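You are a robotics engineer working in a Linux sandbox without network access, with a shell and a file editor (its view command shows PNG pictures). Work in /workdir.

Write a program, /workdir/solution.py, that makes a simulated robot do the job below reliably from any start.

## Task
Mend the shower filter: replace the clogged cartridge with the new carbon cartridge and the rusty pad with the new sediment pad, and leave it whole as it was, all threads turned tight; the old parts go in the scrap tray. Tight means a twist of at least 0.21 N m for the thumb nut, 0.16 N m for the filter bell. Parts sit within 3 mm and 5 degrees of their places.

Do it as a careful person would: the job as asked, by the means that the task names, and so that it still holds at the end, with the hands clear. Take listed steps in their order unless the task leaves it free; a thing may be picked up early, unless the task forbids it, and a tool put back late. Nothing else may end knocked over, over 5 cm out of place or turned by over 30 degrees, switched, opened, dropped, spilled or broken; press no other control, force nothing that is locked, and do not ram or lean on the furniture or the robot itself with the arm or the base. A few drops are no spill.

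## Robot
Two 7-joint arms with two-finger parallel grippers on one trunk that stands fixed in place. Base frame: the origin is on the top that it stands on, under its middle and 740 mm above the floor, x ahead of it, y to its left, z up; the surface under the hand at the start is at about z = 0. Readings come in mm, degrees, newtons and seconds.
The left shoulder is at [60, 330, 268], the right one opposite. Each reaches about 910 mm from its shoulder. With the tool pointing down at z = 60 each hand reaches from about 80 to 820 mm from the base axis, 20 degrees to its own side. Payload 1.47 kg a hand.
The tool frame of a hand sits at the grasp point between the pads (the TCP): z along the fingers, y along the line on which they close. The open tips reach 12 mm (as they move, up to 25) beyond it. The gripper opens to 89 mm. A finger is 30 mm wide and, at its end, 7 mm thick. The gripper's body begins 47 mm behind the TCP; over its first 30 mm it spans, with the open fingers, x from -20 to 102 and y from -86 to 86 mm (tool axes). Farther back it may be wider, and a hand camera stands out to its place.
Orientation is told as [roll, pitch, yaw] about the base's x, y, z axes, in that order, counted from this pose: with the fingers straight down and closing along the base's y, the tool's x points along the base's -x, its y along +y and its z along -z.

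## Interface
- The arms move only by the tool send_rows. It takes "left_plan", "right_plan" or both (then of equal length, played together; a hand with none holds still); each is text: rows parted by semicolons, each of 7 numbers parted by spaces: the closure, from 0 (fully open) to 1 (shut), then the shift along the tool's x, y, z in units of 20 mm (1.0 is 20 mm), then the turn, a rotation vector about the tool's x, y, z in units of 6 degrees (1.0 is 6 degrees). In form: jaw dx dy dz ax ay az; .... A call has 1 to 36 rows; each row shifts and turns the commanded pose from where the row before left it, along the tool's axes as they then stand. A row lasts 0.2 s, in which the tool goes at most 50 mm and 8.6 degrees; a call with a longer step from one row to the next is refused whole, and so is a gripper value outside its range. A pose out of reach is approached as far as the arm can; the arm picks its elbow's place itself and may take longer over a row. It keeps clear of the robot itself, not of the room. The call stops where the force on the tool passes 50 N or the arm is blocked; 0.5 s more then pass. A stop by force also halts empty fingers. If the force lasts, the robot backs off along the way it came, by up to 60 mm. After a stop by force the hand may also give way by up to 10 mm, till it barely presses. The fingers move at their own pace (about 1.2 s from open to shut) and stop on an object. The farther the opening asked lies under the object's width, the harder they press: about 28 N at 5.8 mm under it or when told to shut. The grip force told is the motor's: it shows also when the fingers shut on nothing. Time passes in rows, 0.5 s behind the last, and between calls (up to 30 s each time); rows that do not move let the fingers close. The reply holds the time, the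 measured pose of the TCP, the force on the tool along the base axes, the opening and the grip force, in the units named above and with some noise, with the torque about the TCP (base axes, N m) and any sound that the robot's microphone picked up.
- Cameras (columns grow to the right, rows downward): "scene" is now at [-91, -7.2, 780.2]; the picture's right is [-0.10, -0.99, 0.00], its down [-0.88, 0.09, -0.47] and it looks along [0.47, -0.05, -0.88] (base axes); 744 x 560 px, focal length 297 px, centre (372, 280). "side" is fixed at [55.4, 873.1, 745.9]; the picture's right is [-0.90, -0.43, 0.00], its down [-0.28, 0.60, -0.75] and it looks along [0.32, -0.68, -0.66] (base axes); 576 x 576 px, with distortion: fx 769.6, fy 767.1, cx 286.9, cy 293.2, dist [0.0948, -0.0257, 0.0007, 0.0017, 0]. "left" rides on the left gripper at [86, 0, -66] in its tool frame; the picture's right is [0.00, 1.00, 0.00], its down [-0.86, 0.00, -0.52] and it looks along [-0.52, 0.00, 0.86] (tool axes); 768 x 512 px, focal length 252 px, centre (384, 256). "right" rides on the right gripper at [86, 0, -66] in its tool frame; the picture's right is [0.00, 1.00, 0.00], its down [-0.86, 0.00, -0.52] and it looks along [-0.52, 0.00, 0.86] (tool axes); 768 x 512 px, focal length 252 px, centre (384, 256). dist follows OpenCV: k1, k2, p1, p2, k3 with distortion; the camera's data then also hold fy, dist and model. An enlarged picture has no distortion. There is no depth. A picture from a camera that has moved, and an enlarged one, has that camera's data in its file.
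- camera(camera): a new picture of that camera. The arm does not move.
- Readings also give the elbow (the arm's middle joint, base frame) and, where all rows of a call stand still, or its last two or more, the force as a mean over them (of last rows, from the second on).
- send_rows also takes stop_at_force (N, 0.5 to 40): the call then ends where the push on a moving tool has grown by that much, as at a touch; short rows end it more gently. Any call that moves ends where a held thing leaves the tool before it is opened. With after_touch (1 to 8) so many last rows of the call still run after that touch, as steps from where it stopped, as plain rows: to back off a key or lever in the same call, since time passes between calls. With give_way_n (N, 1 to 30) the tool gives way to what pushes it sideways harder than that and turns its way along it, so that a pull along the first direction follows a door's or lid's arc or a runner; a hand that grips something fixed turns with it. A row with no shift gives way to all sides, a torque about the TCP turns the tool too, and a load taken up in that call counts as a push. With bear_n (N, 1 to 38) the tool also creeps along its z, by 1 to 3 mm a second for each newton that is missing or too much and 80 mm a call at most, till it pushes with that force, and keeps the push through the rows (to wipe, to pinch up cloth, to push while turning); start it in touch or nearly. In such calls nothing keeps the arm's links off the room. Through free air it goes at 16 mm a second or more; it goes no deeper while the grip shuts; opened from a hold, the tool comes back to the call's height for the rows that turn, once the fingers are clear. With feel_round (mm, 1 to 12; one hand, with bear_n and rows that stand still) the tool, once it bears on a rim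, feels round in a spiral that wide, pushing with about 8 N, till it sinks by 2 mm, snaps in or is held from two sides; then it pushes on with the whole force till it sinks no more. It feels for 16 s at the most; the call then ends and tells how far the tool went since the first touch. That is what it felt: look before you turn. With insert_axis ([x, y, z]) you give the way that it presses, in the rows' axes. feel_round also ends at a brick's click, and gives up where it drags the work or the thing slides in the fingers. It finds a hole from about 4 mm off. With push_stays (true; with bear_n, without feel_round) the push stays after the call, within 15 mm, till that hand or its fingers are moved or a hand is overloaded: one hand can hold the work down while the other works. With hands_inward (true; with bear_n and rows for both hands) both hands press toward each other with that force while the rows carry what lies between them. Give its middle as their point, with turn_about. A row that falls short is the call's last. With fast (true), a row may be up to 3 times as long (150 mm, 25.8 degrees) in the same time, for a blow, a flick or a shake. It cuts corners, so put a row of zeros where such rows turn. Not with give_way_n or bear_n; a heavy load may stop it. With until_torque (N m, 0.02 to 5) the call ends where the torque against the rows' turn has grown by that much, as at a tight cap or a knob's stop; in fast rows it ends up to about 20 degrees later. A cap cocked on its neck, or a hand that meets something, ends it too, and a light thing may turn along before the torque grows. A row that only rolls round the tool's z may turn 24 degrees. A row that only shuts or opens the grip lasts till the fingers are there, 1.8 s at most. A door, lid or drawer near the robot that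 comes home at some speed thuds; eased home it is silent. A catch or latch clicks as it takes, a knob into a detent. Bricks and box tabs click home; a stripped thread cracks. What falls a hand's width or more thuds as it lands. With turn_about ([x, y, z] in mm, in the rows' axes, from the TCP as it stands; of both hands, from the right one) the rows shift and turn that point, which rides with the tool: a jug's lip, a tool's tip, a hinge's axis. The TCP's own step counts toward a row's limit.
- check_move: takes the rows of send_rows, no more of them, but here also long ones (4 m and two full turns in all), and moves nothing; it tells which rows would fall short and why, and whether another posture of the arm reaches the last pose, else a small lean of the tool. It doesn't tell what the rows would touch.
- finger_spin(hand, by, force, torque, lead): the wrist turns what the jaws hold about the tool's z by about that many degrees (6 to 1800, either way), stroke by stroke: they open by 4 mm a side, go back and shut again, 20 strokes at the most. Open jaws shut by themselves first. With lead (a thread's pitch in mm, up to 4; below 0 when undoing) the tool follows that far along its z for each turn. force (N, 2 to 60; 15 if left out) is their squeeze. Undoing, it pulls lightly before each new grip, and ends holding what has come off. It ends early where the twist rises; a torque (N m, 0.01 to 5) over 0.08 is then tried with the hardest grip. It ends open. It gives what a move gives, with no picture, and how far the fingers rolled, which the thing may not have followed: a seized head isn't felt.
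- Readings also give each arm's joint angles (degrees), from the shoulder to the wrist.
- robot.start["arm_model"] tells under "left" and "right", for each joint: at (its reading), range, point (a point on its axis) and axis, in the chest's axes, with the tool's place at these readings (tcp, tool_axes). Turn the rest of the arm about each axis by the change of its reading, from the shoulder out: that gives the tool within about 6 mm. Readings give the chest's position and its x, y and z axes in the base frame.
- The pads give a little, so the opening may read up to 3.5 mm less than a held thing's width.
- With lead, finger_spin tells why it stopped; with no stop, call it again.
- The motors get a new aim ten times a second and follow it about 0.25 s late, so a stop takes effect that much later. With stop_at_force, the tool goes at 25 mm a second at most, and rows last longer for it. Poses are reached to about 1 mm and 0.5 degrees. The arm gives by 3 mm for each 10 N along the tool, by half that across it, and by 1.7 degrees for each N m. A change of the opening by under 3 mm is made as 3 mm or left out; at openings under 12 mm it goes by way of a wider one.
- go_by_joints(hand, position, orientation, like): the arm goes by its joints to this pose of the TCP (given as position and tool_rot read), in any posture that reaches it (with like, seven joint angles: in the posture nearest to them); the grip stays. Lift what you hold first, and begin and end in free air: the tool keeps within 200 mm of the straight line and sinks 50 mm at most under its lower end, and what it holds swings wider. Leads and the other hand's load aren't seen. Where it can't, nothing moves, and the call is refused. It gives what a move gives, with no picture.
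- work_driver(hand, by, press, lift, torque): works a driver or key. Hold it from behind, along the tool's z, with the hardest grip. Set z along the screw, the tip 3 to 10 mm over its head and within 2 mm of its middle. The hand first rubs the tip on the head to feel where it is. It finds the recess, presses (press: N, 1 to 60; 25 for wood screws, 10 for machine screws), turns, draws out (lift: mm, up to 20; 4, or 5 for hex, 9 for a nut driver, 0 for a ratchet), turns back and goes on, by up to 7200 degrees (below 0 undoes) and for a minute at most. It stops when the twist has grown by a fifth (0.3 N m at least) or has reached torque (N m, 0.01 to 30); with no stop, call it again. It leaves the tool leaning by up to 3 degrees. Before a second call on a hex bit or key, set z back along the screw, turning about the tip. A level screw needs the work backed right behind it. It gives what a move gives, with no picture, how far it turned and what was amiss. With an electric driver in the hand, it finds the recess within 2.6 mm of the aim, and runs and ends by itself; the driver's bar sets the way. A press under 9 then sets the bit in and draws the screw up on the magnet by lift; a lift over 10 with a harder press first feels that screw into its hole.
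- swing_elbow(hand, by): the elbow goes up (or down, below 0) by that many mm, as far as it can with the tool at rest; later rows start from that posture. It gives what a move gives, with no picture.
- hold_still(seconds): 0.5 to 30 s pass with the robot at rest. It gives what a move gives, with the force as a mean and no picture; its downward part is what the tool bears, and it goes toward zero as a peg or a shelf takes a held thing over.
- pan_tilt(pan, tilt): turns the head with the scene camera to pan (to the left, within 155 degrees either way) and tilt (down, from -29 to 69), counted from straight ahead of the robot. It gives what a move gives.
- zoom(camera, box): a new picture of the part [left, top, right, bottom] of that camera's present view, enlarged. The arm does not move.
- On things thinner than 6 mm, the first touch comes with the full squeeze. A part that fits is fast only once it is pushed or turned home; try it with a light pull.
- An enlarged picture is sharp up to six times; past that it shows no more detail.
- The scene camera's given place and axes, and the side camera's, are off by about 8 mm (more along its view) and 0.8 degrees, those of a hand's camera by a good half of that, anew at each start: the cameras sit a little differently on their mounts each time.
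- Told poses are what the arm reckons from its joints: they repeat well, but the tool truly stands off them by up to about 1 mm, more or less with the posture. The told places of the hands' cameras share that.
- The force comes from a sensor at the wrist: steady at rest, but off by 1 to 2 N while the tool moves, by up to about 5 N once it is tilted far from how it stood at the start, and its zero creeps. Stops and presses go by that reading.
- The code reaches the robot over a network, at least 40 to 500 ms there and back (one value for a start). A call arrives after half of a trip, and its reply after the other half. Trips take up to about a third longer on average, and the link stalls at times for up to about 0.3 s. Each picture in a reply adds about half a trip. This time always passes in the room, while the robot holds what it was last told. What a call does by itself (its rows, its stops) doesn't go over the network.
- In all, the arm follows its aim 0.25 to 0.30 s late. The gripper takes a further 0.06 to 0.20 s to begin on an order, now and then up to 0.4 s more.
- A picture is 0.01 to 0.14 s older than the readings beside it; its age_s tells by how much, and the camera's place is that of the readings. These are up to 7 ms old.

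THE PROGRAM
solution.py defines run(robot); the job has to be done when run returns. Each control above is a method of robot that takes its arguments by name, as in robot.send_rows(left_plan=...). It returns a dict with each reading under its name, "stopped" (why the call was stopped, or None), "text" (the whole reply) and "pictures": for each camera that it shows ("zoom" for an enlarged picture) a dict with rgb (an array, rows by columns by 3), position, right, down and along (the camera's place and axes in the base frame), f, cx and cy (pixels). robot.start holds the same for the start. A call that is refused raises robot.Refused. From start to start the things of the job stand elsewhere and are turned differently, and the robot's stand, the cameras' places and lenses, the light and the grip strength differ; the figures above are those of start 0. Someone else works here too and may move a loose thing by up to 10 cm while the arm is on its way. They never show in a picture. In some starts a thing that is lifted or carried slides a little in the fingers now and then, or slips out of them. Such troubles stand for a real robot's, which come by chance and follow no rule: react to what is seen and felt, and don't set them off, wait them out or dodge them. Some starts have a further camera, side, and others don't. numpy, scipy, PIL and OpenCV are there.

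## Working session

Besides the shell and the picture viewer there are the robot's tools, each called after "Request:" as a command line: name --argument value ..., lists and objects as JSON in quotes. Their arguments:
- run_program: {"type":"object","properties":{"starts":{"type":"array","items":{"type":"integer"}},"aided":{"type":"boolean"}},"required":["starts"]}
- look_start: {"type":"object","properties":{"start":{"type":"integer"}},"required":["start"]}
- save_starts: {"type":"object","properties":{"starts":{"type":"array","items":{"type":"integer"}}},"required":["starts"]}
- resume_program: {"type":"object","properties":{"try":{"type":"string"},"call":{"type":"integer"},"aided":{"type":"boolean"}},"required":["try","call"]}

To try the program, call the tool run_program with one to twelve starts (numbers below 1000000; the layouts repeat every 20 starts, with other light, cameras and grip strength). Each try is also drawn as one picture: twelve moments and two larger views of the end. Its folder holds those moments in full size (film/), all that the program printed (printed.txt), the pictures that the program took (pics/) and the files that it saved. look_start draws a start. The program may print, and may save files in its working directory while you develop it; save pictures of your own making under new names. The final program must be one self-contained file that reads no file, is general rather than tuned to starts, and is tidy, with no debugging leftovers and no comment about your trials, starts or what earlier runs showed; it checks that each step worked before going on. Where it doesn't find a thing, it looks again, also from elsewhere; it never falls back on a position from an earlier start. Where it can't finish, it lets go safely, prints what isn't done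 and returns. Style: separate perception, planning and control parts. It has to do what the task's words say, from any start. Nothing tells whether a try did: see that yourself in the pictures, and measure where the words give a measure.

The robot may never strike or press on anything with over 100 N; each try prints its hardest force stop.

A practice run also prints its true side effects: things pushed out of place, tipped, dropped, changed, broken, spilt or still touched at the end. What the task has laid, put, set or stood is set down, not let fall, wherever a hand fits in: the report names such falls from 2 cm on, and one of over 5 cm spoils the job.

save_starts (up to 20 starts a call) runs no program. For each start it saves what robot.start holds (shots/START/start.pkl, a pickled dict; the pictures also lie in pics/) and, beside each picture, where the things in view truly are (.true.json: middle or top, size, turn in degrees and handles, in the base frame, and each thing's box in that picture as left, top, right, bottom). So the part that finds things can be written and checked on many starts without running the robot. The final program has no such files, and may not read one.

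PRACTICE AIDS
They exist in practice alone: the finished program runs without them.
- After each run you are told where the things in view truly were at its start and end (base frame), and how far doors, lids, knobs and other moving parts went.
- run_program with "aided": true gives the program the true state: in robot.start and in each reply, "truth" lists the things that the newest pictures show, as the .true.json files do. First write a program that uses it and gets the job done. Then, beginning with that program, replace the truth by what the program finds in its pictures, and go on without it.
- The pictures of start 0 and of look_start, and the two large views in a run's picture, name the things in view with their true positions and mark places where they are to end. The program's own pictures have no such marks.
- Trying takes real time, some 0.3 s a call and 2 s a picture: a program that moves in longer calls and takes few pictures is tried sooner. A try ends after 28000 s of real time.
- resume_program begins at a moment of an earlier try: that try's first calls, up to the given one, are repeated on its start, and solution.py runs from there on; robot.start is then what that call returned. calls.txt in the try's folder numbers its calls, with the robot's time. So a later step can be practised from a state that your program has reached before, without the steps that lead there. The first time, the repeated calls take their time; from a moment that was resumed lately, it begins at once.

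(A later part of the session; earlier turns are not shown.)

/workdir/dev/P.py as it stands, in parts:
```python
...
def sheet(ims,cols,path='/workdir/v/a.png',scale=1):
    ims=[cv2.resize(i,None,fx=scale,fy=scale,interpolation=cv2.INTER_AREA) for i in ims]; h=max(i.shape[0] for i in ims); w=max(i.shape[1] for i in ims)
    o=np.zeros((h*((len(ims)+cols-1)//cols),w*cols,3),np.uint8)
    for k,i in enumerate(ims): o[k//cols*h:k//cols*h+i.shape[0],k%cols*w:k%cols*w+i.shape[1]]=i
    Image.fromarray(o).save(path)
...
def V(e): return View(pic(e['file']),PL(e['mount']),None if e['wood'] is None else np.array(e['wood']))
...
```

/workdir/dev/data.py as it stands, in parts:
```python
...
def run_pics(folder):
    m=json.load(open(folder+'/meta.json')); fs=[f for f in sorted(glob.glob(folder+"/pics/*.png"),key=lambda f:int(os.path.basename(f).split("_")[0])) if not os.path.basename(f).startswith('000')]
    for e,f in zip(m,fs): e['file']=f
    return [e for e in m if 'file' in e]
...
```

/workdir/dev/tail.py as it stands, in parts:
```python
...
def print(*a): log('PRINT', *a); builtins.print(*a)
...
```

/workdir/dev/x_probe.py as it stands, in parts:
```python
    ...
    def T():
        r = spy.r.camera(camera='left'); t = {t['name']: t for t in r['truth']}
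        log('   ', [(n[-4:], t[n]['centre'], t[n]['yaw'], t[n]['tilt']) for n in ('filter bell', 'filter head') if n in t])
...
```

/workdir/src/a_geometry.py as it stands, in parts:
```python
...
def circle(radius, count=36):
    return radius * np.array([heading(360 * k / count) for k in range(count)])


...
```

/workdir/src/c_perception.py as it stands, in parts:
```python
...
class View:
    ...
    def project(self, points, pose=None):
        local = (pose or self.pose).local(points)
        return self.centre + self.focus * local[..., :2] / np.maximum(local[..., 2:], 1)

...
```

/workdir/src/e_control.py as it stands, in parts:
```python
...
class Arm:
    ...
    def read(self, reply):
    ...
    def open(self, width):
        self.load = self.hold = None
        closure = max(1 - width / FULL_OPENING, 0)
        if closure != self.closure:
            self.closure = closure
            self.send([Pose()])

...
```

```bash
cd /workdir && cat src/f_job.py; cat dev/tail.py; cat build.py
```

```text
# =============================================================================
# The job
# =============================================================================


class Job:
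    """One arm works while the other is parked; they swap where reach calls for it."""

    TRIES = 7

    def __init__(self, robot):
        self.arm, self.idle = Arm(robot, "left"), Arm(robot, "right")
        self.scene = Scene()
        self.tightened = set()
        self.to_do = list(STEPS)

    def run(self):
        try:
            self.persist(self.begin)
            while self.to_do:
                self.persist(lambda: self.bring(*self.to_do[0]))
                self.to_do.pop(0)
            self.survey()
            self.to_do = [step for step in dict(STEPS).items() if not self.is_done(*step)]
        except Mishap as mishap:
            print(f"Giving up: {mishap}.")
        finally:
            self.let_go()
        for part, goal in self.to_do:
            print(f"Not done: the {part.name} is to go {goal}.")
        if not self.to_do:
            print("The filter is mended and the old parts are in the scrap tray.")

    def persist(self, step):
        """Do a step; after a mishap get clear, look round and do it again."""
        mishap = None
        for _ in range(self.TRIES):
            try:
                if mishap:
                    self.recover(mishap)
                return step()
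            except Mishap as another:
                mishap = another
                print(f"Trouble: {mishap}.")
        raise mishap

    def is_done(self, part, goal):
        if goal == ON_FILTER:
            return part in self.scene.stack and (not part.pitch or part in self.tightened)
        pose = self.scene.loose.get(part)
        if pose is None or self.scene.on_stem(pose):
            return False
        return goal == ASIDE or self.scene.in_tray(part, pose)

    def bring(self, part, goal):
        """Take the part to its goal, by way of a new grip where it needs one."""
        for _ in range(3):
            if not self.is_done(part, goal):
                if not self.arm.load:
                    self.fetch(part, goal)
                self.deliver(goal)
        if not self.is_done(part, goal):
            raise Mishap(f"the {part.name} did not end {goal}")

    # ---- arms

    def begin(self):
        for arm in (self.arm, self.idle):
            arm.rise(420)
        try:
            self.idle.go_by_joints(Arm.PARKED)
        except Mishap:
            self.arm.go_by_joints(Arm.PARKED)
            self.idle.go_by_joints(Arm.PARKED)
        self.arm.go_by_joints(Arm.READY)
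        self.survey()

    def swap_arms(self):
        if self.arm.load:
            self.deliver(ASIDE)
        self.arm.rise(400)
        self.arm.go_by_joints(Arm.READY)
        self.arm.go_by_joints(Arm.PARKED)
        self.arm, self.idle = self.idle, self.arm
        self.arm.go_by_joints(Arm.READY)

    def get_clear(self):
        """Let go of what is lost or sits on a thread, and lift the hand."""
        arm, scene, part = self.arm, self.scene, self.arm.load
        if part and not arm.holds(part):
            scene.put(part, None)
            arm.open(FULL_OPENING / 2)
        elif part and part.pitch and scene.on_stem(arm.load_pose):
            if arm.load_pose.p[2] < part.seat + part.thread + 1.5:
                scene.put(part, arm.load_pose)
                arm.open(part.width + PLAY)
        arm.rise(safe_height(scene, arm.load, arm.pose.tilt), force=12)

    def recover(self, mishap):
        self.get_clear()
        if isinstance(mishap, OutOfReach):
            self.swap_arms()
        if self.scene.head:
            self.survey()

    def let_go(self):
        """Leave the hand empty and clear of everything."""
        arm = self.arm
        with contextlib.suppress(Mishap):
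            self.get_clear()
            if arm.load:
                self.deliver(ASIDE)
        with contextlib.suppress(Mishap):
            if arm.load:
                arm.feel_to(arm.pose.at_height(0))
                arm.open(arm.opening + PLAY)
        with contextlib.suppress(Mishap):
            arm.rise(350)

    def choose(self, tools, what):
        """The first of the tool poses that the arm gets to."""
        for tool in tools[:40]:
            corners = way_over(self.scene, self.arm.pose, stand_off(tool), self.arm.load)
            if self.arm.can_follow(corners + [stand_off(tool), tool]):
                return tool
        raise OutOfReach(f"the {self.arm.hand} arm cannot reach {what}")

    def travel(self, end):
        arm = self.arm
        for corner in way_over(self.scene, arm.pose, end, arm.load):
            arm.move(corner)
        if arm.pose.p[2] > end.p[2] + 3 and arm.feel_to(end, stride=20, force=5):
            raise Mishap("something is in the hand's way")
        arm.settle(end)

    def visit(self, poses):
        """Go to each of these poses that the arm gets to."""
        for pose in poses:
            if self.arm.can_follow(way_over(self.scene, self.arm.pose, pose, self.arm.load)):
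                self.travel(pose)
                yield pose

    # ---- looking

    def survey(self):
        """Find all things anew, from further viewpoints while one is missing."""
        arm, scene = self.arm, self.scene
        if not arm.load:
            arm.open(FULL_OPENING)
        if arm.mount is None:
            self.calibrate()
        searches = [self.search_head, self.search_tray]
        searches += [functools.partial(self.search_part, part) for part in scene.loose]
        views = []
        for _ in self.visit(viewpoints(arm.hand)):
            views.append(arm.look())
            searches = [search for search in searches if not search(views[-1])]
            if not searches:
                break
        if scene.bare is None and not (views and scene.tray and all(scene.loose.values())):
            raise Mishap("the tray or a new part is not in sight")
        if views and not arm.load:
            self.map_room(views[0])

    def map_room(self, view):
        """Note where there is room to work and to leave things."""
        scene = self.scene
        known = [scene.board] if scene.board else list(filter(None, scene.loose.values()))
        scene.board = find_board(view, np.mean([pose.p for pose in known or [scene.head]], 0))
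        scene.leaflet = find_leaflet(view) or scene.leaflet
        scene.bare, scene.clutter = map_table(view, scene.things())

    def calibrate(self):
        """Measure how the camera sits on the hand, by looking at the filter from all round."""
        arm, scene = self.arm, self.scene
        if not any(self.search_head(arm.look()) for _ in self.visit(viewpoints(arm.hand))):
            raise Mishap("the filter is not in sight")
        ends = scene.head([[0, 0, 0], [0, 0, scene.clear_level() - 20]])
        views = [arm.zoom(ends, 75) for _ in self.visit(calibration_poses(arm.hand, scene.head))]
        if len(views) < 4:
            raise OutOfReach(f"the {arm.hand} arm cannot get round the filter")
        arm.mount = calibrate(views, filter_shape(scene.stack), scene.head)
        if arm.mount is None:
            raise Mishap("the pictures of the filter do not agree")

    def search_head(self, view):
        scene = self.scene
        guesses = [(scene.head, 21)] if scene.head else []
        if BELL in scene.stack:
            guesses += [(pose.at_height(0), 21) for pose in sightings(view, BELL, BELL.seat)]
        guesses += [(scene.head, 111)] if scene.head else []
        for guess, span in guesses:
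            head = find_head(self.arm.zoom(guess.p, span + 85), guess.p, span)
            if head:
                scene.head = head
                return True
        return False

    def search_tray(self, view):
        tray = find_tray(view)
        self.scene.tray = tray or self.scene.tray
        return bool(tray)

    def search_part(self, part, view):
        scene = self.scene
        guesses = [scene.loose.get(part)] + sightings(view, part, BOARD_TOP / 2)
        guesses += [scene.seat_of(part).at_height(z) for z in (part.seat + part.thread, 115)]
        for guess in filter(None, guesses):
            pose = view.shows(guess.p) and self.measure(part, guess)
            if pose:
                scene.put(part, pose)
                return True
        return False

    def measure(self, part, guess):
        """A part's pose near the guess, from an enlarged picture, or None."""
        view = self.arm.zoom(guess([[0, 0, 0], [0, 0, part.height]]), part.radius + 22)
        level = upright(*part.middle(guess)[:2], guess.p[2], guess.yaw)
        pose = (measure_part(view, part, [guess] + tipped(part, level, 14, 8), 16)
                or find_toppled(view, part, guess))
        if pose is None or not self.scene.may_rest(part, pose):
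            return None
        return grounded(view, part, pose) if part.lowest(pose) < 0 else pose

    def look_at(self, part, guess):
        pose = self.measure(part, guess)
        self.scene.put(part, pose or guess)
        if pose is None:
            raise Mishap(f"the {part.name} is not where it was expected")
        return pose

    def look_at_load(self):
        """Measure how the part sits in the fingers; False if it cannot be made out."""
        arm, part, guess = self.arm, self.arm.load, self.arm.load_pose
        view = arm.zoom(guess([[0, 0, -8], [0, 0, part.height]]), part.radius + 12)
        pose = measure_part(view, part, slipped(part, guess, arm.pose.R[:, 1]), 12, guess.axis)
        if pose:
            arm.hold = arm.pose.inverse() @ pose
        return bool(pose)

    def look_at_goal(self, goal):
        """Measure the filter or the tray anew; True if it is much where it was thought."""
        arm, scene = self.arm, self.scene
        if goal == ASIDE:
            return True
        if goal == IN_TRAY:
            old, new = scene.tray, measure_tray(arm.zoom(scene.tray.p, 120), scene.tray)
            scene.tray = new or old
        else:
            view = arm.zoom(scene.head([[0, 0, 0], [0, 0, STEM_TOP]]), 60)
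            old, new = scene.head, measure_head(view, scene.stack, scene.head)
            scene.head = new or old
        if new is None:
            raise Mishap(f"the place {goal} is not where it was")
        return flat_distance(old.p, new.p) < 6

    # ---- taking and leaving

    def fetch(self, part, goal):
        """Take the part from wherever it is and lift it clear."""
        arm, scene = self.arm, self.scene
        pose = scene.pose_of(part)
        if pose is None:
            raise Mishap(f"the {part.name} is not in sight")
        tool = self.choose(grips(scene, arm.hand, arm.pose, part, pose), f"the {part.name}")
        hold = tool.inverse() @ pose
        stop = next_stop(part, hold, goal)
        self.choose(placings(scene, arm.hand, tool, part, hold, stop), f"a place {stop}")
        arm.open(part.width + PLAY)
        for _ in range(3):
            self.travel(stand_off(tool))
            pose = self.look_at(part, pose)
            tool = self.choose(grips(scene, arm.hand, arm.pose, part, pose), f"the {part.name}")
            if are_close(arm.pose, stand_off(tool), 12, 20):
                break
        else:
            raise Mishap(f"the {part.name} cannot be made out")
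        arm.settle(stand_off(tool))
        if arm.feel_to(tool):
            raise Mishap(f"the fingers met something at the {part.name}")
        arm.settle(tool)
        if part.pitch and scene.on_stem(pose):
            self.unscrew(part, tool, pose)
        else:
            arm.grip(part, pose)
        scene.remove(part)
        arm.rise(safe_height(scene, part, tool.tilt), force=8 if scene.on_stem(pose) else None)

    def deliver(self, goal):
        """Leave the load at its goal, or aside if it sits badly in the fingers."""
        stop, place = self.carry(goal)
        if stop == ON_FILTER:
            self.fit()
        else:
            self.set_down(place)
        self.release()

    def carry(self, goal):
        """Bring the load over its next stop; give that stop and the place for its foot."""
        arm, scene, part = self.arm, self.scene, self.arm.load
        for _ in range(5):
            hold = arm.hold
            stop = next_stop(part, hold, goal)
            tool = self.choose(placings(scene, arm.hand, arm.pose, part, hold, stop),
                               f"a place {stop}")
            over = tool.at_height(safe_height(scene, part, tool.tilt))
            if stop == ON_FILTER:
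                over = over.moved(-(part.radius + 15) * heading(azimuth(over)))
            self.travel(over)
            if not self.look_at_goal(stop):
                continue
            if not self.look_at_load() and stop == ON_FILTER:
                goal = ASIDE
            if next_stop(part, arm.hold, goal) == stop and are_close(hold, arm.hold, 25, 6):
                return stop, (tool @ hold).p
        raise Mishap(f"the {part.name} or its place keeps shifting")

    def lower(self, place, slack):
        """Let the load down till it touches; True if it got within the slack of the place.

        An early touch may come of its having slid in the fingers, so that is looked into.
        """
        arm = self.arm
        tool = placing_at(place, arm.pose, arm.hold)
        if not arm.feel_to(tool.raised(6)):
            arm.feel_to(tool.raised(-5), stride=1.5, force=3)
        if arm.load_pose.p[2] > place[2] + slack and not self.look_at_load():
            slack += arm.load.height - arm.load.tips
        return arm.load_pose.p[2] <= place[2] + slack

    def set_down(self, place):
        arm = self.arm
        arm.move(placing_at(place, arm.pose, arm.hold).at_height(arm.pose.p[2]))
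        if not self.lower(place, slack=6):
            raise Mishap(f"something is under the {arm.load.name}")

    def fit(self):
        """Slide the load onto the stem, and screw it on if it has a thread."""
        arm, part = self.arm, self.arm.load
        place = np.r_[self.scene.head(UP * STEM_TOP)[:2], part.seat + part.thread]
        tool = placing_at(place, arm.pose, arm.hold)
        arm.move(tool.at_height(arm.pose.p[2]))
        if part.pitch:
            start, span = self.stroke(part, tool, +1)
            arm.roll_to(start.at_height(arm.pose.p[2]))
        foot = STEM_TOP + 8
        for _ in range(4):
            entry = placing_at([*place[:2], foot], arm.pose, arm.hold)
            arm.move(entry)
            arm.settle(entry)
            if self.lower(place, slack=3):
                break
            foot = arm.load_pose.p[2] + 5
        else:
            raise Mishap(f"the {part.name} catches on its way down")
        if part.pitch:
            self.screw_on(part, span)

    def release(self):
        """Open, draw back and see where the part has come to stand."""
        arm, part, pose = self.arm, self.arm.load, self.arm.load_pose
        self.scene.put(part, pose)
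        arm.open(part.width + PLAY)
        arm.move(stand_off(arm.pose))
        arm.send([Pose()])
        self.look_at(part, pose)

    # ---- threads

    def stroke(self, part, tool, way):
        """Where the longest roll through this pose begins, and how many degrees it has."""
        arm, limits = self.arm, {}
        for side in (-1, 1):
            tools = rolls_with_room(self.scene, arm.hand, tool, part, side)
            reached = arm.reaches(tools)
            limits[side] = 10 * max(reached - 1 - (reached < len(tools)), 0)
        if sum(limits.values()) < 110:
            raise OutOfReach(f"the {arm.hand} arm cannot turn the {part.name}")
        return rolled(tool, -way * limits[-way]), sum(limits.values())

    def unscrew(self, part, tool, pose):
        """Undo the part stroke by stroke, and end holding it."""
        arm = self.arm
        self.tightened.discard(part)
        start, span = self.stroke(part, tool, -1)
        lead = part.pitch * span / 360
        for number in range(math.ceil(part.thread / lead) + 4):
            risen = min(number * lead, part.seat + part.thread - pose.p[2])
            arm.roll_to(start.raised(risen))
            arm.grip(part, pose.raised(risen))
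            eased = 0
            if number == 0 and pose.p[2] < part.seat + 2:
                eased = 40
                arm.press_and_roll(-eased)
            elif number == 0 and arm.pulls_free():
                return
            arm.roll(eased - span, part.pitch)
            if arm.pulls_free():
                return
            arm.open(part.width + PLAY)
        raise Mishap(f"the {part.name} does not come off")

    def screw_on(self, part, span):
        """Catch the thread, run the part down and tighten it; end holding it."""
        arm, seat = self.arm, self.scene.seat_of(part)
        start = tool_down(seat.p + UP * (part.tips + tip_reach(part.width)), azimuth(arm.pose))
        arm.roll(span, step=16, bear_n=4, until_torque=0.1,
                 turn_about=[*map(float, arm.hold.p[:2]), 0.0])
        if arm.pulls_free():
            raise Mishap(f"the {part.name} did not catch its thread")
        height, run = part.thread, span - 45
        for _ in range(math.ceil(360 * part.thread / part.pitch / run) + 3):
            turned = roll_of(arm.hand, start) - roll_of(arm.hand, arm.pose)
            height = max(height - part.pitch * turned / 360, 0)
            arm.open(part.width + PLAY)
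            arm.roll_to(start.raised(height))
            zero = arm.torque
            arm.grip(part, seat.raised(height))
            step = 10 if height > 0.6 * part.thread else 4
            if arm.roll(run, part.pitch, step, until_torque=0.1) and arm.tighten(part.tight, zero):
                self.tightened.add(part)
                return
        raise Mishap(f"the {part.name} does not get tight")


def run(robot):
    Job(robot).run()


# ============================ dev tail ============================
import json, pickle, builtins, time, traceback, base64
_LOG = open('log.txt', 'w', buffering=1); _META = []; _TRUTH = {}; _CTX = {'tag': ''}
def log(*a): _LOG.write(' '.join(str(x) for x in a) + '\n')
def print(*a): log('PRINT', *a); builtins.print(*a)
def _r(x, n=1): return str(np.round(np.asarray(x, float), n).tolist()).replace(' ', '')
def _who():
    return '/'.join(f.name for f in traceback.extract_stack() if f.name not in ('<module>', '<lambda>', '<genexpr>', '<listcomp>', 'run', 'persist', 'bring', 'call', 'send', 'f', '_who', 'main', 'wrapped', '_step') and f.filename == __file__)[-44:]
class Spy:
    def __init__(s, robot):
        s.r = robot; s.start = robot.start; s.Refused = robot.Refused; s.n = 0; s.last = robot.start; s.upd(robot.start)
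    def upd(s, r):
        if 'left_position' in r: s.last = r
        if 'truth' in r:
            for t in r['truth']: _TRUTH[t['name']] = dict(t, n=s.n)
    def __getattr__(s, name):
        def f(**k):
            s.n += 1; _CTX['n'] = s.n
            h = k.get('hand') or k.get('camera') or ('left' if 'left_plan' in k else 'right')
            try: r = getattr(s.r, name)(**k)
            except s.r.Refused as e: log(s.n, 'REFUSED', name, e, k); s.n -= 1; raise
            s.upd(r)
            if name in ('camera', 'zoom'):
                a = _CTX['job'].arm; m = a.mount or Pose()
                _META.append(dict(n=s.n, tag=_who(), hand=h, p=s.last[h + '_position'], r=s.last[h + '_tool_rot'], w=s.last[h + '_grip_width'], load=a.load and a.load.name,
                                  mount=[*m.p, *turn_vector(m.R)], wood=None if a.wood is None else a.wood.tolist(), stack=[p.name for p in _CTX['job'].scene.stack], truth={k: v for k, v in _TRUTH.items() if v['n'] == s.n}))
                json.dump(_META, open('meta.json', 'w')); log(s.n, name, _who())
            elif name == 'check_move':
                t = r.get(h + ' hand would fall short', '')
                if t: log(s.n, 'check', _who(), t[:110])
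            else:
                st = r['stopped'] or ''; ex = [a for a in r if 'out of reach' in a or 'sound' in a or 'heard' in a]
                log(f"{s.n} {_who()} t={r['t']} {h[0]} p={_r(r[h+'_position'])} r={_r(r[h+'_tool_rot'])} F={_r(r[h+'_contact_force'])} Tz={r[h+'_ft_torque'][2]} j7={r[h+'_joint angles'][6]:.0f} w={r[h+'_grip_width']}/{r[h+'_grip_force']:.0f}", ('STOP ' + st[:130]) if st else '', [(a, str(r[a])[:80]) for a in ex] or '')
            return r
        return f
def _err(name, p):
    t = _TRUTH.get(name)
    return f"err {_r(p - t['centre'])} Ttilt {t['tilt']} Tyaw {t['yaw']}" + ('' if t['n'] == _CTX['n'] else ' (old)') if t else ''
def _note(**k):
    if _META: _META[-1].setdefault('calls', []).append(k); json.dump(_META, open('meta.json', 'w'))
def _pl(p): return None if p is None else [*p.p, *turn_vector(p.R)]
_bf = best_fit
def best_fit(*a, **k):
    f = _bf(*a, **k); _CTX['fit'] = f; return f
_mp = measure_part
def measure_part(view, part, guesses, span, axis=UP):
    t0 = time.time(); p = _mp(view, part, guesses, span, axis); f = _CTX['fit']; q = p or f.pose
    inner, outer, height = part.face
    tones = np.median(sample(view.tones, view.project(q(circle((inner + 2 * outer) / 3) + UP * (height - 3)))[None])[0], 0)
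    log(f"   PART {part.name} {'ok' if p else 'NONE'} sup {f.support:.2f} foot {_r(q.p)} freez {f.pose.p[2]:.1f} freetilt {angle(f.pose.axis, axis):.1f} tilt {q.tilt:.1f} col {_r(tones, 2)} {_err(part.name, part.middle(q))} {time.time()-t0:.1f}s")
    _note(fn='part', part=part.name, guess=_pl(guesses[0]), span=span, axis=list(axis), out=_pl(p))
    T = _TRUTH.get(part.name)
    if p is None and CHEAT and T and T['n'] == _CTX['n'] and np.linalg.norm(part.middle(guesses[0]) - T['centre']) < 14 and T['tilt'] < 3:
        log('   CHEAT'); return Pose(np.array(T['centre']) - UP * part.height / 2 + (UP * (part.seat - T['foot_top_z'][0]) if abs(part.seat - T['foot_top_z'][0]) < 1.5 else 0), swing(guesses[0].axis, UP) @ guesses[0].R)
    return p
_ft = find_toppled
def find_toppled(view, part, guess):
    p = _ft(view, part, guess); f = _CTX['fit']
    if part is NUT: return p
    log(f"   TOPPLED {part.name} {'ok' if p else 'NONE'} sup {f.support:.2f} mid {_r(part.middle(f.pose))} axis {_r(f.pose.axis, 2)} {_err(part.name, part.middle(f.pose))}"); return p
_mh = measure_head
def measure_head(view, stack, guess):
    p = _mh(view, stack, guess); f = _CTX['fit']
    log(f"   HEAD {'ok' if p else 'NONE'} sup {f.support:.2f} p {_r(f.pose.p)} top {_r(f.pose(UP*128))} yaw {f.pose.yaw:.1f} tilt {f.pose.tilt:.2f} {_err('filter head', f.pose(UP*64))}")
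    _note(fn='head', guess=_pl(guess), out=_pl(p))
    if p is None and CHEAT: log('   CHEAT'); T = _TRUTH['filter head']; return upright(*T['centre'][:2], 0, T['yaw'])
    return p
_fh = find_head
def find_head(view, near, span):
    t0 = time.time(); p = _fh(view, near, span); f = _CTX['fit']
    log(f"   FINDHEAD {'ok' if p else 'NONE'} sup {f.support:.2f} p {_r(f.pose.p)} yaw {f.pose.yaw:.1f} {_err('filter head', f.pose(UP*64))} {time.time()-t0:.1f}s"); _note(fn='find_head', near=list(near), span=span); return p
_mt = measure_tray
def measure_tray(view, guess, span=14):
    p = _mt(view, guess, span); f = _CTX['fit']
    log(f"   TRAY {'ok' if p else 'NONE'} sup {f.support:.2f} p {_r(f.pose.p)} yaw {f.pose.yaw:.1f} {_err('scrap tray', f.pose(UP*15))}"); _note(fn='tray', guess=_pl(guess)); return p
_fb = find_board
def find_board(view, near):
    p = _fb(view, near); f = _CTX['fit']
    log(f"   BOARD {'ok' if p else 'NONE'} sup {f.support:.2f} p {_r(f.pose.p)} yaw {f.pose.yaw:.1f} {_err('spares board', f.pose(UP*4))}"); return p
_cal = calibrate
def calibrate(views, shape, guess):
    m = _cal(views, shape, guess); log('   MOUNT', len(views), m and (_r(m.p), _r(turn_vector(m.R), 2))); return m
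_bring = Job.bring
def _step(self, part, goal):
    log(f'==== {part.name} -> {goal} (call {_CTX["n"]})'); _dump(self); return _bring(self, part, goal)
Job.bring = _step
_PARTS = {p.name: p for p in (OLD_CARTRIDGE, NEW_CARTRIDGE, RING, OLD_PAD, NEW_PAD, NUT, BELL)}
def _dump(j):
    sc = j.scene
    def arm(a): return dict(hand=a.hand, closure=a.closure, load=a.load and a.load.name, hold=_pl(a.hold), mount=_pl(a.mount), wood=None if a.wood is None else a.wood.tolist(), camera=_pl(a.camera), picture=a.picture and {k: a.picture[k] for k in ('f', 'cx', 'cy')})
    json.dump(dict(arm=arm(j.arm), idle=arm(j.idle), stack=[p.name for p in sc.stack], loose={p.name: _pl(q) for p, q in sc.loose.items()}, head=_pl(sc.head), tray=_pl(sc.tray), board=_pl(sc.board), leaflet=_pl(sc.leaflet),
                   tightened=[p.name for p in j.tightened], left=len(j.to_do), maps=base64.b64encode(cv2.imencode('.png', np.hstack([sc.bare, sc.clutter]).clip(0, 255).astype(np.uint8))[1]).decode()), open(f'state_{_CTX["n"]}.json', 'w'))
def _load(j, d):
    P = lambda v: None if v is None else Pose(v[:3], turn(v[3:])); sc = j.scene
    if j.arm.hand != d['arm']['hand']: j.arm, j.idle = j.idle, j.arm
    for a, e in ((j.arm, d['arm']), (j.idle, d['idle'])):
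        a.closure = e['closure']; a.load = _PARTS.get(e['load']); a.hold = P(e['hold']); a.mount = P(e['mount']); a.wood = None if e['wood'] is None else np.array(e['wood']); a.camera = P(e['camera'])
        a.picture = e['picture'] and dict(e['picture'], rgb=np.zeros((512, 768, 3)))
    sc.stack = [_PARTS[n] for n in d['stack']]; sc.loose = {_PARTS[n]: P(v) for n, v in d['loose'].items()}
    for k in ('head', 'tray', 'board', 'leaflet'): setattr(sc, k, P(d[k]))
    j.tightened = {_PARTS[n] for n in d['tightened']}; j.to_do = j.to_do[-d['left']:]
    sc.bare, sc.clutter = np.hsplit(cv2.imdecode(np.frombuffer(base64.b64decode(d['maps']), np.uint8), 0).astype(float), 2)
    j.begin = lambda: None
def run(robot):
    _CTX['n'] = 0; spy = Spy(robot); job = _CTX['job'] = Job(spy)
    if STATE: _load(job, STATE)
    try: main(job, spy)
    except Exception: log(traceback.format_exc()); raise
    log('END t', spy.last['t'], 'calls', spy.n)
def main(job, spy): job.run()
import sys,glob,json
a=sys.argv[1:]; s=''.join(open(f).read() for f in sorted(glob.glob('/workdir/src/*.py')))
if 'final' not in a:
    st=[x for x in a if x.endswith('.json')]
    s+=open('/workdir/dev/tail.py').read()+f"CHEAT={'cheat' in a}\nSTATE={json.load(open(st[0])) if st else None}\n"+''.join(open(x).read() for x in a if x.endswith('.py'))
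compile(s,'solution.py','exec'); open('/workdir/solution.py','w').write(s); print(len(s.splitlines()),'lines')
```

```bash
cd /workdir && cat dev/ed.py dev/P.py dev/x_topple.py dev/x_drop.py dev/span.sh dev/trouble.sh; cat dev/t_top.py; ls runs | tail -30
```

```text
def sub(f,old,new):
    s=open(f).read(); assert s.count(old)==1,(f,old[:60],s.count(old)); open(f,'w').write(s.replace(old,new))
b,c,d,e,f=('/workdir/src/%s.py'%n for n in('b_things','c_perception','d_planning','e_control','f_job'))
a='/workdir/src/a_geometry.py'
import sys,warnings,time; sys.path.insert(0,'/workdir/dev')
from data import *
for f in ('a_geometry','b_things','c_perception','d_planning','e_control','f_job'): exec(compile(open(f'/workdir/src/{f}.py').read(),f,'exec'))
PARTS={p.name:p for p in (OLD_CARTRIDGE,NEW_CARTRIDGE,RING,OLD_PAD,NEW_PAD,NUT,BELL)}
def draw(view,items,im=None,col=(255,0,0)):
    im=view.rgb.astype(np.uint8).copy() if im is None else im
    for shape,pose in items:
        if pose is None: continue
        for u in view.outline(shape,pose)[1]: cv2.circle(im,tuple(int(v) for v in np.round(u*16)),16,col,-1,cv2.LINE_AA,4)
    return im
def sheet(ims,cols,path='/workdir/v/a.png',scale=1):
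    ims=[cv2.resize(i,None,fx=scale,fy=scale,interpolation=cv2.INTER_AREA) for i in ims]; h=max(i.shape[0] for i in ims); w=max(i.shape[1] for i in ims)
    o=np.zeros((h*((len(ims)+cols-1)//cols),w*cols,3),np.uint8)
    for k,i in enumerate(ims): o[k//cols*h:k//cols*h+i.shape[0],k%cols*w:k%cols*w+i.shape[1]]=i
    Image.fromarray(o).save(path)
def centre(part,pose): return pose(UP*part.height/2)
r1=lambda x:np.round(x,1).tolist()
def PL(v): return None if v is None else Pose(v[:3],turn(v[3:]))
def V(e): return View(pic(e['file']),PL(e['mount']),None if e['wood'] is None else np.array(e['wood']))
def calls(pattern,fn):
    for d in sorted(glob.glob(pattern)):
        if not os.path.exists(d+'/meta.json'): continue
        for e in run_pics(d):
            for c in e.get('calls',[]):
                if c['fn']==fn: yield d,e,c
# topple the new cartridge and the bell, then see whether they are stood up again
import random
def topple(job, part, rng):
    arm, scene = job.arm, job.scene
    stop, place = job.carry(ASIDE)
    tool = placing_at(place, arm.pose, arm.hold)
    for _ in range(40):
        way = rng.uniform(0, 360); tilt = 40 if part is BELL else 55
        pose = Pose(place, turn(tilt * heading(way)) @ (tool @ arm.hold).R); pose = pose.raised(3 - part.lowest(pose)); t = pose @ arm.hold.inverse()
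        foot = place + 110 * heading(way - 90) * (part is BELL)
        if ranked(scene, arm.hand, arm.pose, [(t, 0)], part, False) and arm.can_follow(way_over(scene, arm.pose, t, part) + [t]) and 60 < foot[0] < 430: break
    else: log('PRINT no topple'); job.set_down(place); job.release(); return
    job.travel(t.raised(10)); arm.feel_to(t)
    log('PRINT TOPPLE', part.name, _r(place), round(way - 90))
    arm.open(85); arm.rise(330); scene.put(part, None)
def main(job, spy):
    rng = random.Random(int(spy.start['left_position'][0] * 10))
    job.persist(job.begin)
    for part in (NEW_CARTRIDGE, BELL):
        job.persist(lambda: job.fetch(part, ASIDE)); topple(job, part, rng)
        job.survey(); _dump(job)
        def again():
            for _ in range(3):
                p = job.scene.loose[part]
                if p and p.tilt < 3 and not job.arm.load: log('PRINT UPRIGHT', part.name); return
                if not job.arm.load: job.fetch(part, ASIDE)
                job.deliver(ASIDE)
        try: job.persist(again)
        except Mishap: log('PRINT FAILED', part.name)
    job.let_go()
Job.TRIES = 4
# forced slip-outs: once for each step
MODE = 'low'
_done = set()
def _drop(arm, why):
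    log('PRINT FORCED DROP', why, arm.load.name, _r(arm.pose.p)); k = {f'{arm.hand}_plan': None}
    for j in (1 - (arm.load.width + 14) / 89, 1.0):
        r = arm.robot.send_rows(**{f'{arm.hand}_plan': f'{j:.3f} 0 0 0 0 0 0'})
    arm.send([Pose()])
def _due(arm):
    key = len(_CTX['job'].to_do)
    if arm.load and key not in _done: _done.add(key); return True
_rise, _feel, _move = Arm.rise, Arm.feel_to, Arm.move
def rise(s, h):
    if MODE == 'low' and _due(s): s.move(s.pose.raised(30)); _drop(s, 'rise')
    return _rise(s, h)
def feel_to(s, end, **k):
    if MODE == 'low' and k.get('force') == 8 and _due(s): _feel(s, s.pose.raised(30), **k); _drop(s, 'stem')
    return _feel(s, end, **k)
def move(s, end):
    if MODE == 'high' and s.load and flat_distance(s.pose.p, end.p) > 70 and _due(s):
        ps = path(s.hand, s.pose, end); _move(s, ps[int(len(ps) * 0.6)]); _drop(s, 'carry')
    return _move(s, end)
Arm.rise, Arm.feel_to, Arm.move = rise, feel_to, move
#!/bin/bash
# usage: span.sh folder first last [extra grep -v pattern]
awk -v a=$2 -v b=$3 '$1+0>0{last=$1+0} last>=a && last<=b' $1/log.txt | grep -v "settle\| check \| zoom \| camera \|${4:-XXXX}" | sed -E 's/stopped in row/row/; s/ \((left|right) hand\)//; s/: the force on the tool.*//; s/ t=[0-9.]+//; s/ [0-9.]+s$//; s/fetch\///; s/feel_to\/feel_to/feel_to/; s/move\/move/move/; s/ freez.*col \[[^]]*\]//' | cut -c1-150
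#!/bin/bash
# usage: trouble.sh N_BEFORE folder...
n=$1; shift
for d in "$@"; do grep -q Trouble $d/log.txt || continue; echo "#### $d"; grep -v "settle\| check " $d/log.txt | grep -B$n "Trouble" | sed -E 's/ (j7=[-0-9]+)//; s/stopped in row/row/; s/: the force on the tool.*//; s/ [0-9.]+s$//' | cut -c1-170; done
exec(open('/workdir/dev/P.py').read())
from multiprocessing import Pool
from collections import Counter
def one(a):
    d,e,c=a; part=PARTS[c['part']]; T=e['truth'].get(part.name); v=V(e); p=find_toppled(v,part,PL(c['guess']))
    if p is None: return (d[-7:],part.name,'none')
    if T and np.linalg.norm(part.middle(p)-T['centre'])<12: return (d[-7:],part.name,'right')
    return (d[-7:],part.name,f"WRONG {e['n']} low {part.lowest(p):.0f} tilt {p.tilt:.0f} at {r1(part.middle(p))}")
L=[x for pat in sys.argv[2:] for x in calls(pat,'part') if x[2]['out'] is None and 'load' not in x[1]['tag'] and x[1]['n']<int(sys.argv[1]) and (os.environ.get('P','') in x[2]['part'])]
cv2.setNumThreads(1)
with Pool(2) as P_: R=P_.map(one,L,chunksize=4)
print(len(R),sum(r[2]=='none' for r in R)); [print(k,v) for k,v in list(Counter(r for r in R if r[2]!='none').items())[:25]]
014_start114
014_start115
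014_start116
014_start117
015_start115
016_start115
017_start118
017_start119
017_start120
017_start121
018_start122
018_start123
018_start124
018_start125
018_start126
018_start127
018_start128
018_start129
018_start130
018_start131
018_start132
018_start133
019_start126
020_start100
020_start102
020_start105
020_start109
020_start111
020_start114
021_start100
```

```bash
cd /workdir && cat dev/data.py; for s in 100 102 105 109 111 114; do echo "## $s"; grep -n "PRINT\|camera" runs/020_start$s/log.txt | cut -c1-110 | tail -22 | head -12; ls runs/020_start$s | tr '\n' ' '; done
```

```text
import json,glob,os,numpy as np
from PIL import Image
def pic(f):
    d=json.load(open(f[:-4]+'.json')); d['rgb']=np.array(Image.open(f).convert('RGB')); d['file']=f; return d
def run_pics(folder):
    m=json.load(open(folder+'/meta.json')); fs=[f for f in sorted(glob.glob(folder+"/pics/*.png"),key=lambda f:int(os.path.basename(f).split("_")[0])) if not os.path.basename(f).startswith('000')]
    for e,f in zip(m,fs): e['file']=f
    return [e for e in m if 'file' in e]
def proj(p,X):
    d=np.array(X,float)-p['position']
    return np.stack([p['cx']+p['f']*(d@p['right'])/(d@p['along']),p['cy']+p['f']*(d@p['down'])/(d@p['along'])],-1)
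## 100
179:PRINT TOPPLE filter bell [260.0,400.0,-0.0] 119
186:188 camera survey/look
217:204 camera survey/look
240:216 camera survey/look
262:227 camera survey/look
282:PRINT Trouble: the filter bell is not in sight.
287:239 camera recover/survey/look
318:255 camera recover/survey/look
340:266 camera recover/survey/look
363:278 camera recover/survey/look
383:PRINT Trouble: the filter bell is not in sight.
389:291 camera recover/survey/look
calls.txt film film.png log.txt meta.json pics printed.txt solution.py state_233.json state_95.json ## 102
198:PRINT TOPPLE filter bell [220.0,470.0,0.0] 112
206:206 camera survey/look
234:219 camera survey/look
254:230 camera survey/look
276:241 camera survey/look
296:PRINT Trouble: the filter bell is not in sight.
302:254 camera recover/survey/look
332:269 camera recover/survey/look
353:281 camera recover/survey/look
377:294 camera recover/survey/look
397:PRINT Trouble: the filter bell is not in sight.
400:304 camera recover/survey/look
calls.txt film film.png log.txt meta.json pics printed.txt solution.py state_247.json state_95.json ## 105
155:PRINT TOPPLE filter bell [260.0,400.0,-0.0] 29
162:166 camera survey/look
192:181 camera survey/look
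215:193 camera survey/look
239:206 camera survey/look
259:PRINT Trouble: the filter bell is not in sight.
265:219 camera recover/survey/look
296:235 camera recover/survey/look
320:248 camera recover/survey/look
344:261 camera recover/survey/look
364:PRINT Trouble: the filter bell is not in sight.
370:274 camera recover/survey/look
calls.txt film film.png log.txt meta.json pics printed.txt solution.py state_212.json state_97.json ## 109
10:11 camera begin/survey/calibrate/look
46:53 camera begin/survey/look
79:PRINT TOPPLE new carbon cartridge [160.0,-0.0,0.0] 137
87:92 camera survey/look
99:PRINT UPRIGHT new carbon cartridge
160:PRINT TOPPLE filter bell [250.0,430.0,-0.0] 120
169:171 camera survey/look
199:186 camera survey/look
245:PRINT UPRIGHT filter bell
calls.txt film film.png log.txt meta.json pics printed.txt solution.py state_189.json state_96.json ## 111
158:PRINT TOPPLE filter bell [170.0,510.0,0.0] 171
168:170 camera survey/look
196:183 camera survey/look
218:194 camera survey/look
242:207 camera survey/look
262:PRINT Trouble: the filter bell is not in sight.
267:219 camera recover/survey/look
295:232 camera recover/survey/look
318:244 camera recover/survey/look
341:256 camera recover/survey/look
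361:PRINT Trouble: the filter bell is not in sight.
367:269 camera recover/survey/look
calls.txt film film.png log.txt meta.json pics printed.txt solution.py state_213.json state_93.json ## 114
10:11 camera begin/survey/calibrate/look
41:48 camera begin/survey/look
calls.txt film film.png log.txt meta.json pics printed.txt solution.py 
```

```bash
cd /workdir && cat > /tmp/t.py <<'E'
exec(open('/workdir/dev/P.py').read())
ims=[]
for s,ns in ((100,(188,227)),(102,(206,241)),(105,(166,206)),(111,(170,207))):
    for e in run_pics(f'runs/020_start{s}'):
        if e['n'] in ns:
            v=V(e); im=v.rgb.astype(np.uint8).copy(); T=e['truth'].get('filter bell'); print(s,e['n'],T and (T['centre'],T['tilt']))
            if T: cv2.circle(im,tuple(int(x) for x in v.project(np.array(T['centre']))),25,(255,0,0),1)
            ims.append(im)
sheet(ims,2,scale=0.8)
E
python /tmp/t.py
```

```text
100 188 ([220.0, 475.0, 33.0], 91)
100 227 ([220.0, 475.0, 33.0], 91)
102 206 ([218.0, 545.0, 33.0], 91)
102 241 ([218.0, 545.0, 33.0], 91)
105 166 ([286.0, 527.0, 33.0], 91)
105 206 ([286.0, 527.0, 33.0], 91)
111 170 ([88.0, 520.0, 33.0], 91)
111 207 ([88.0, 520.0, 33.0], 91)
```

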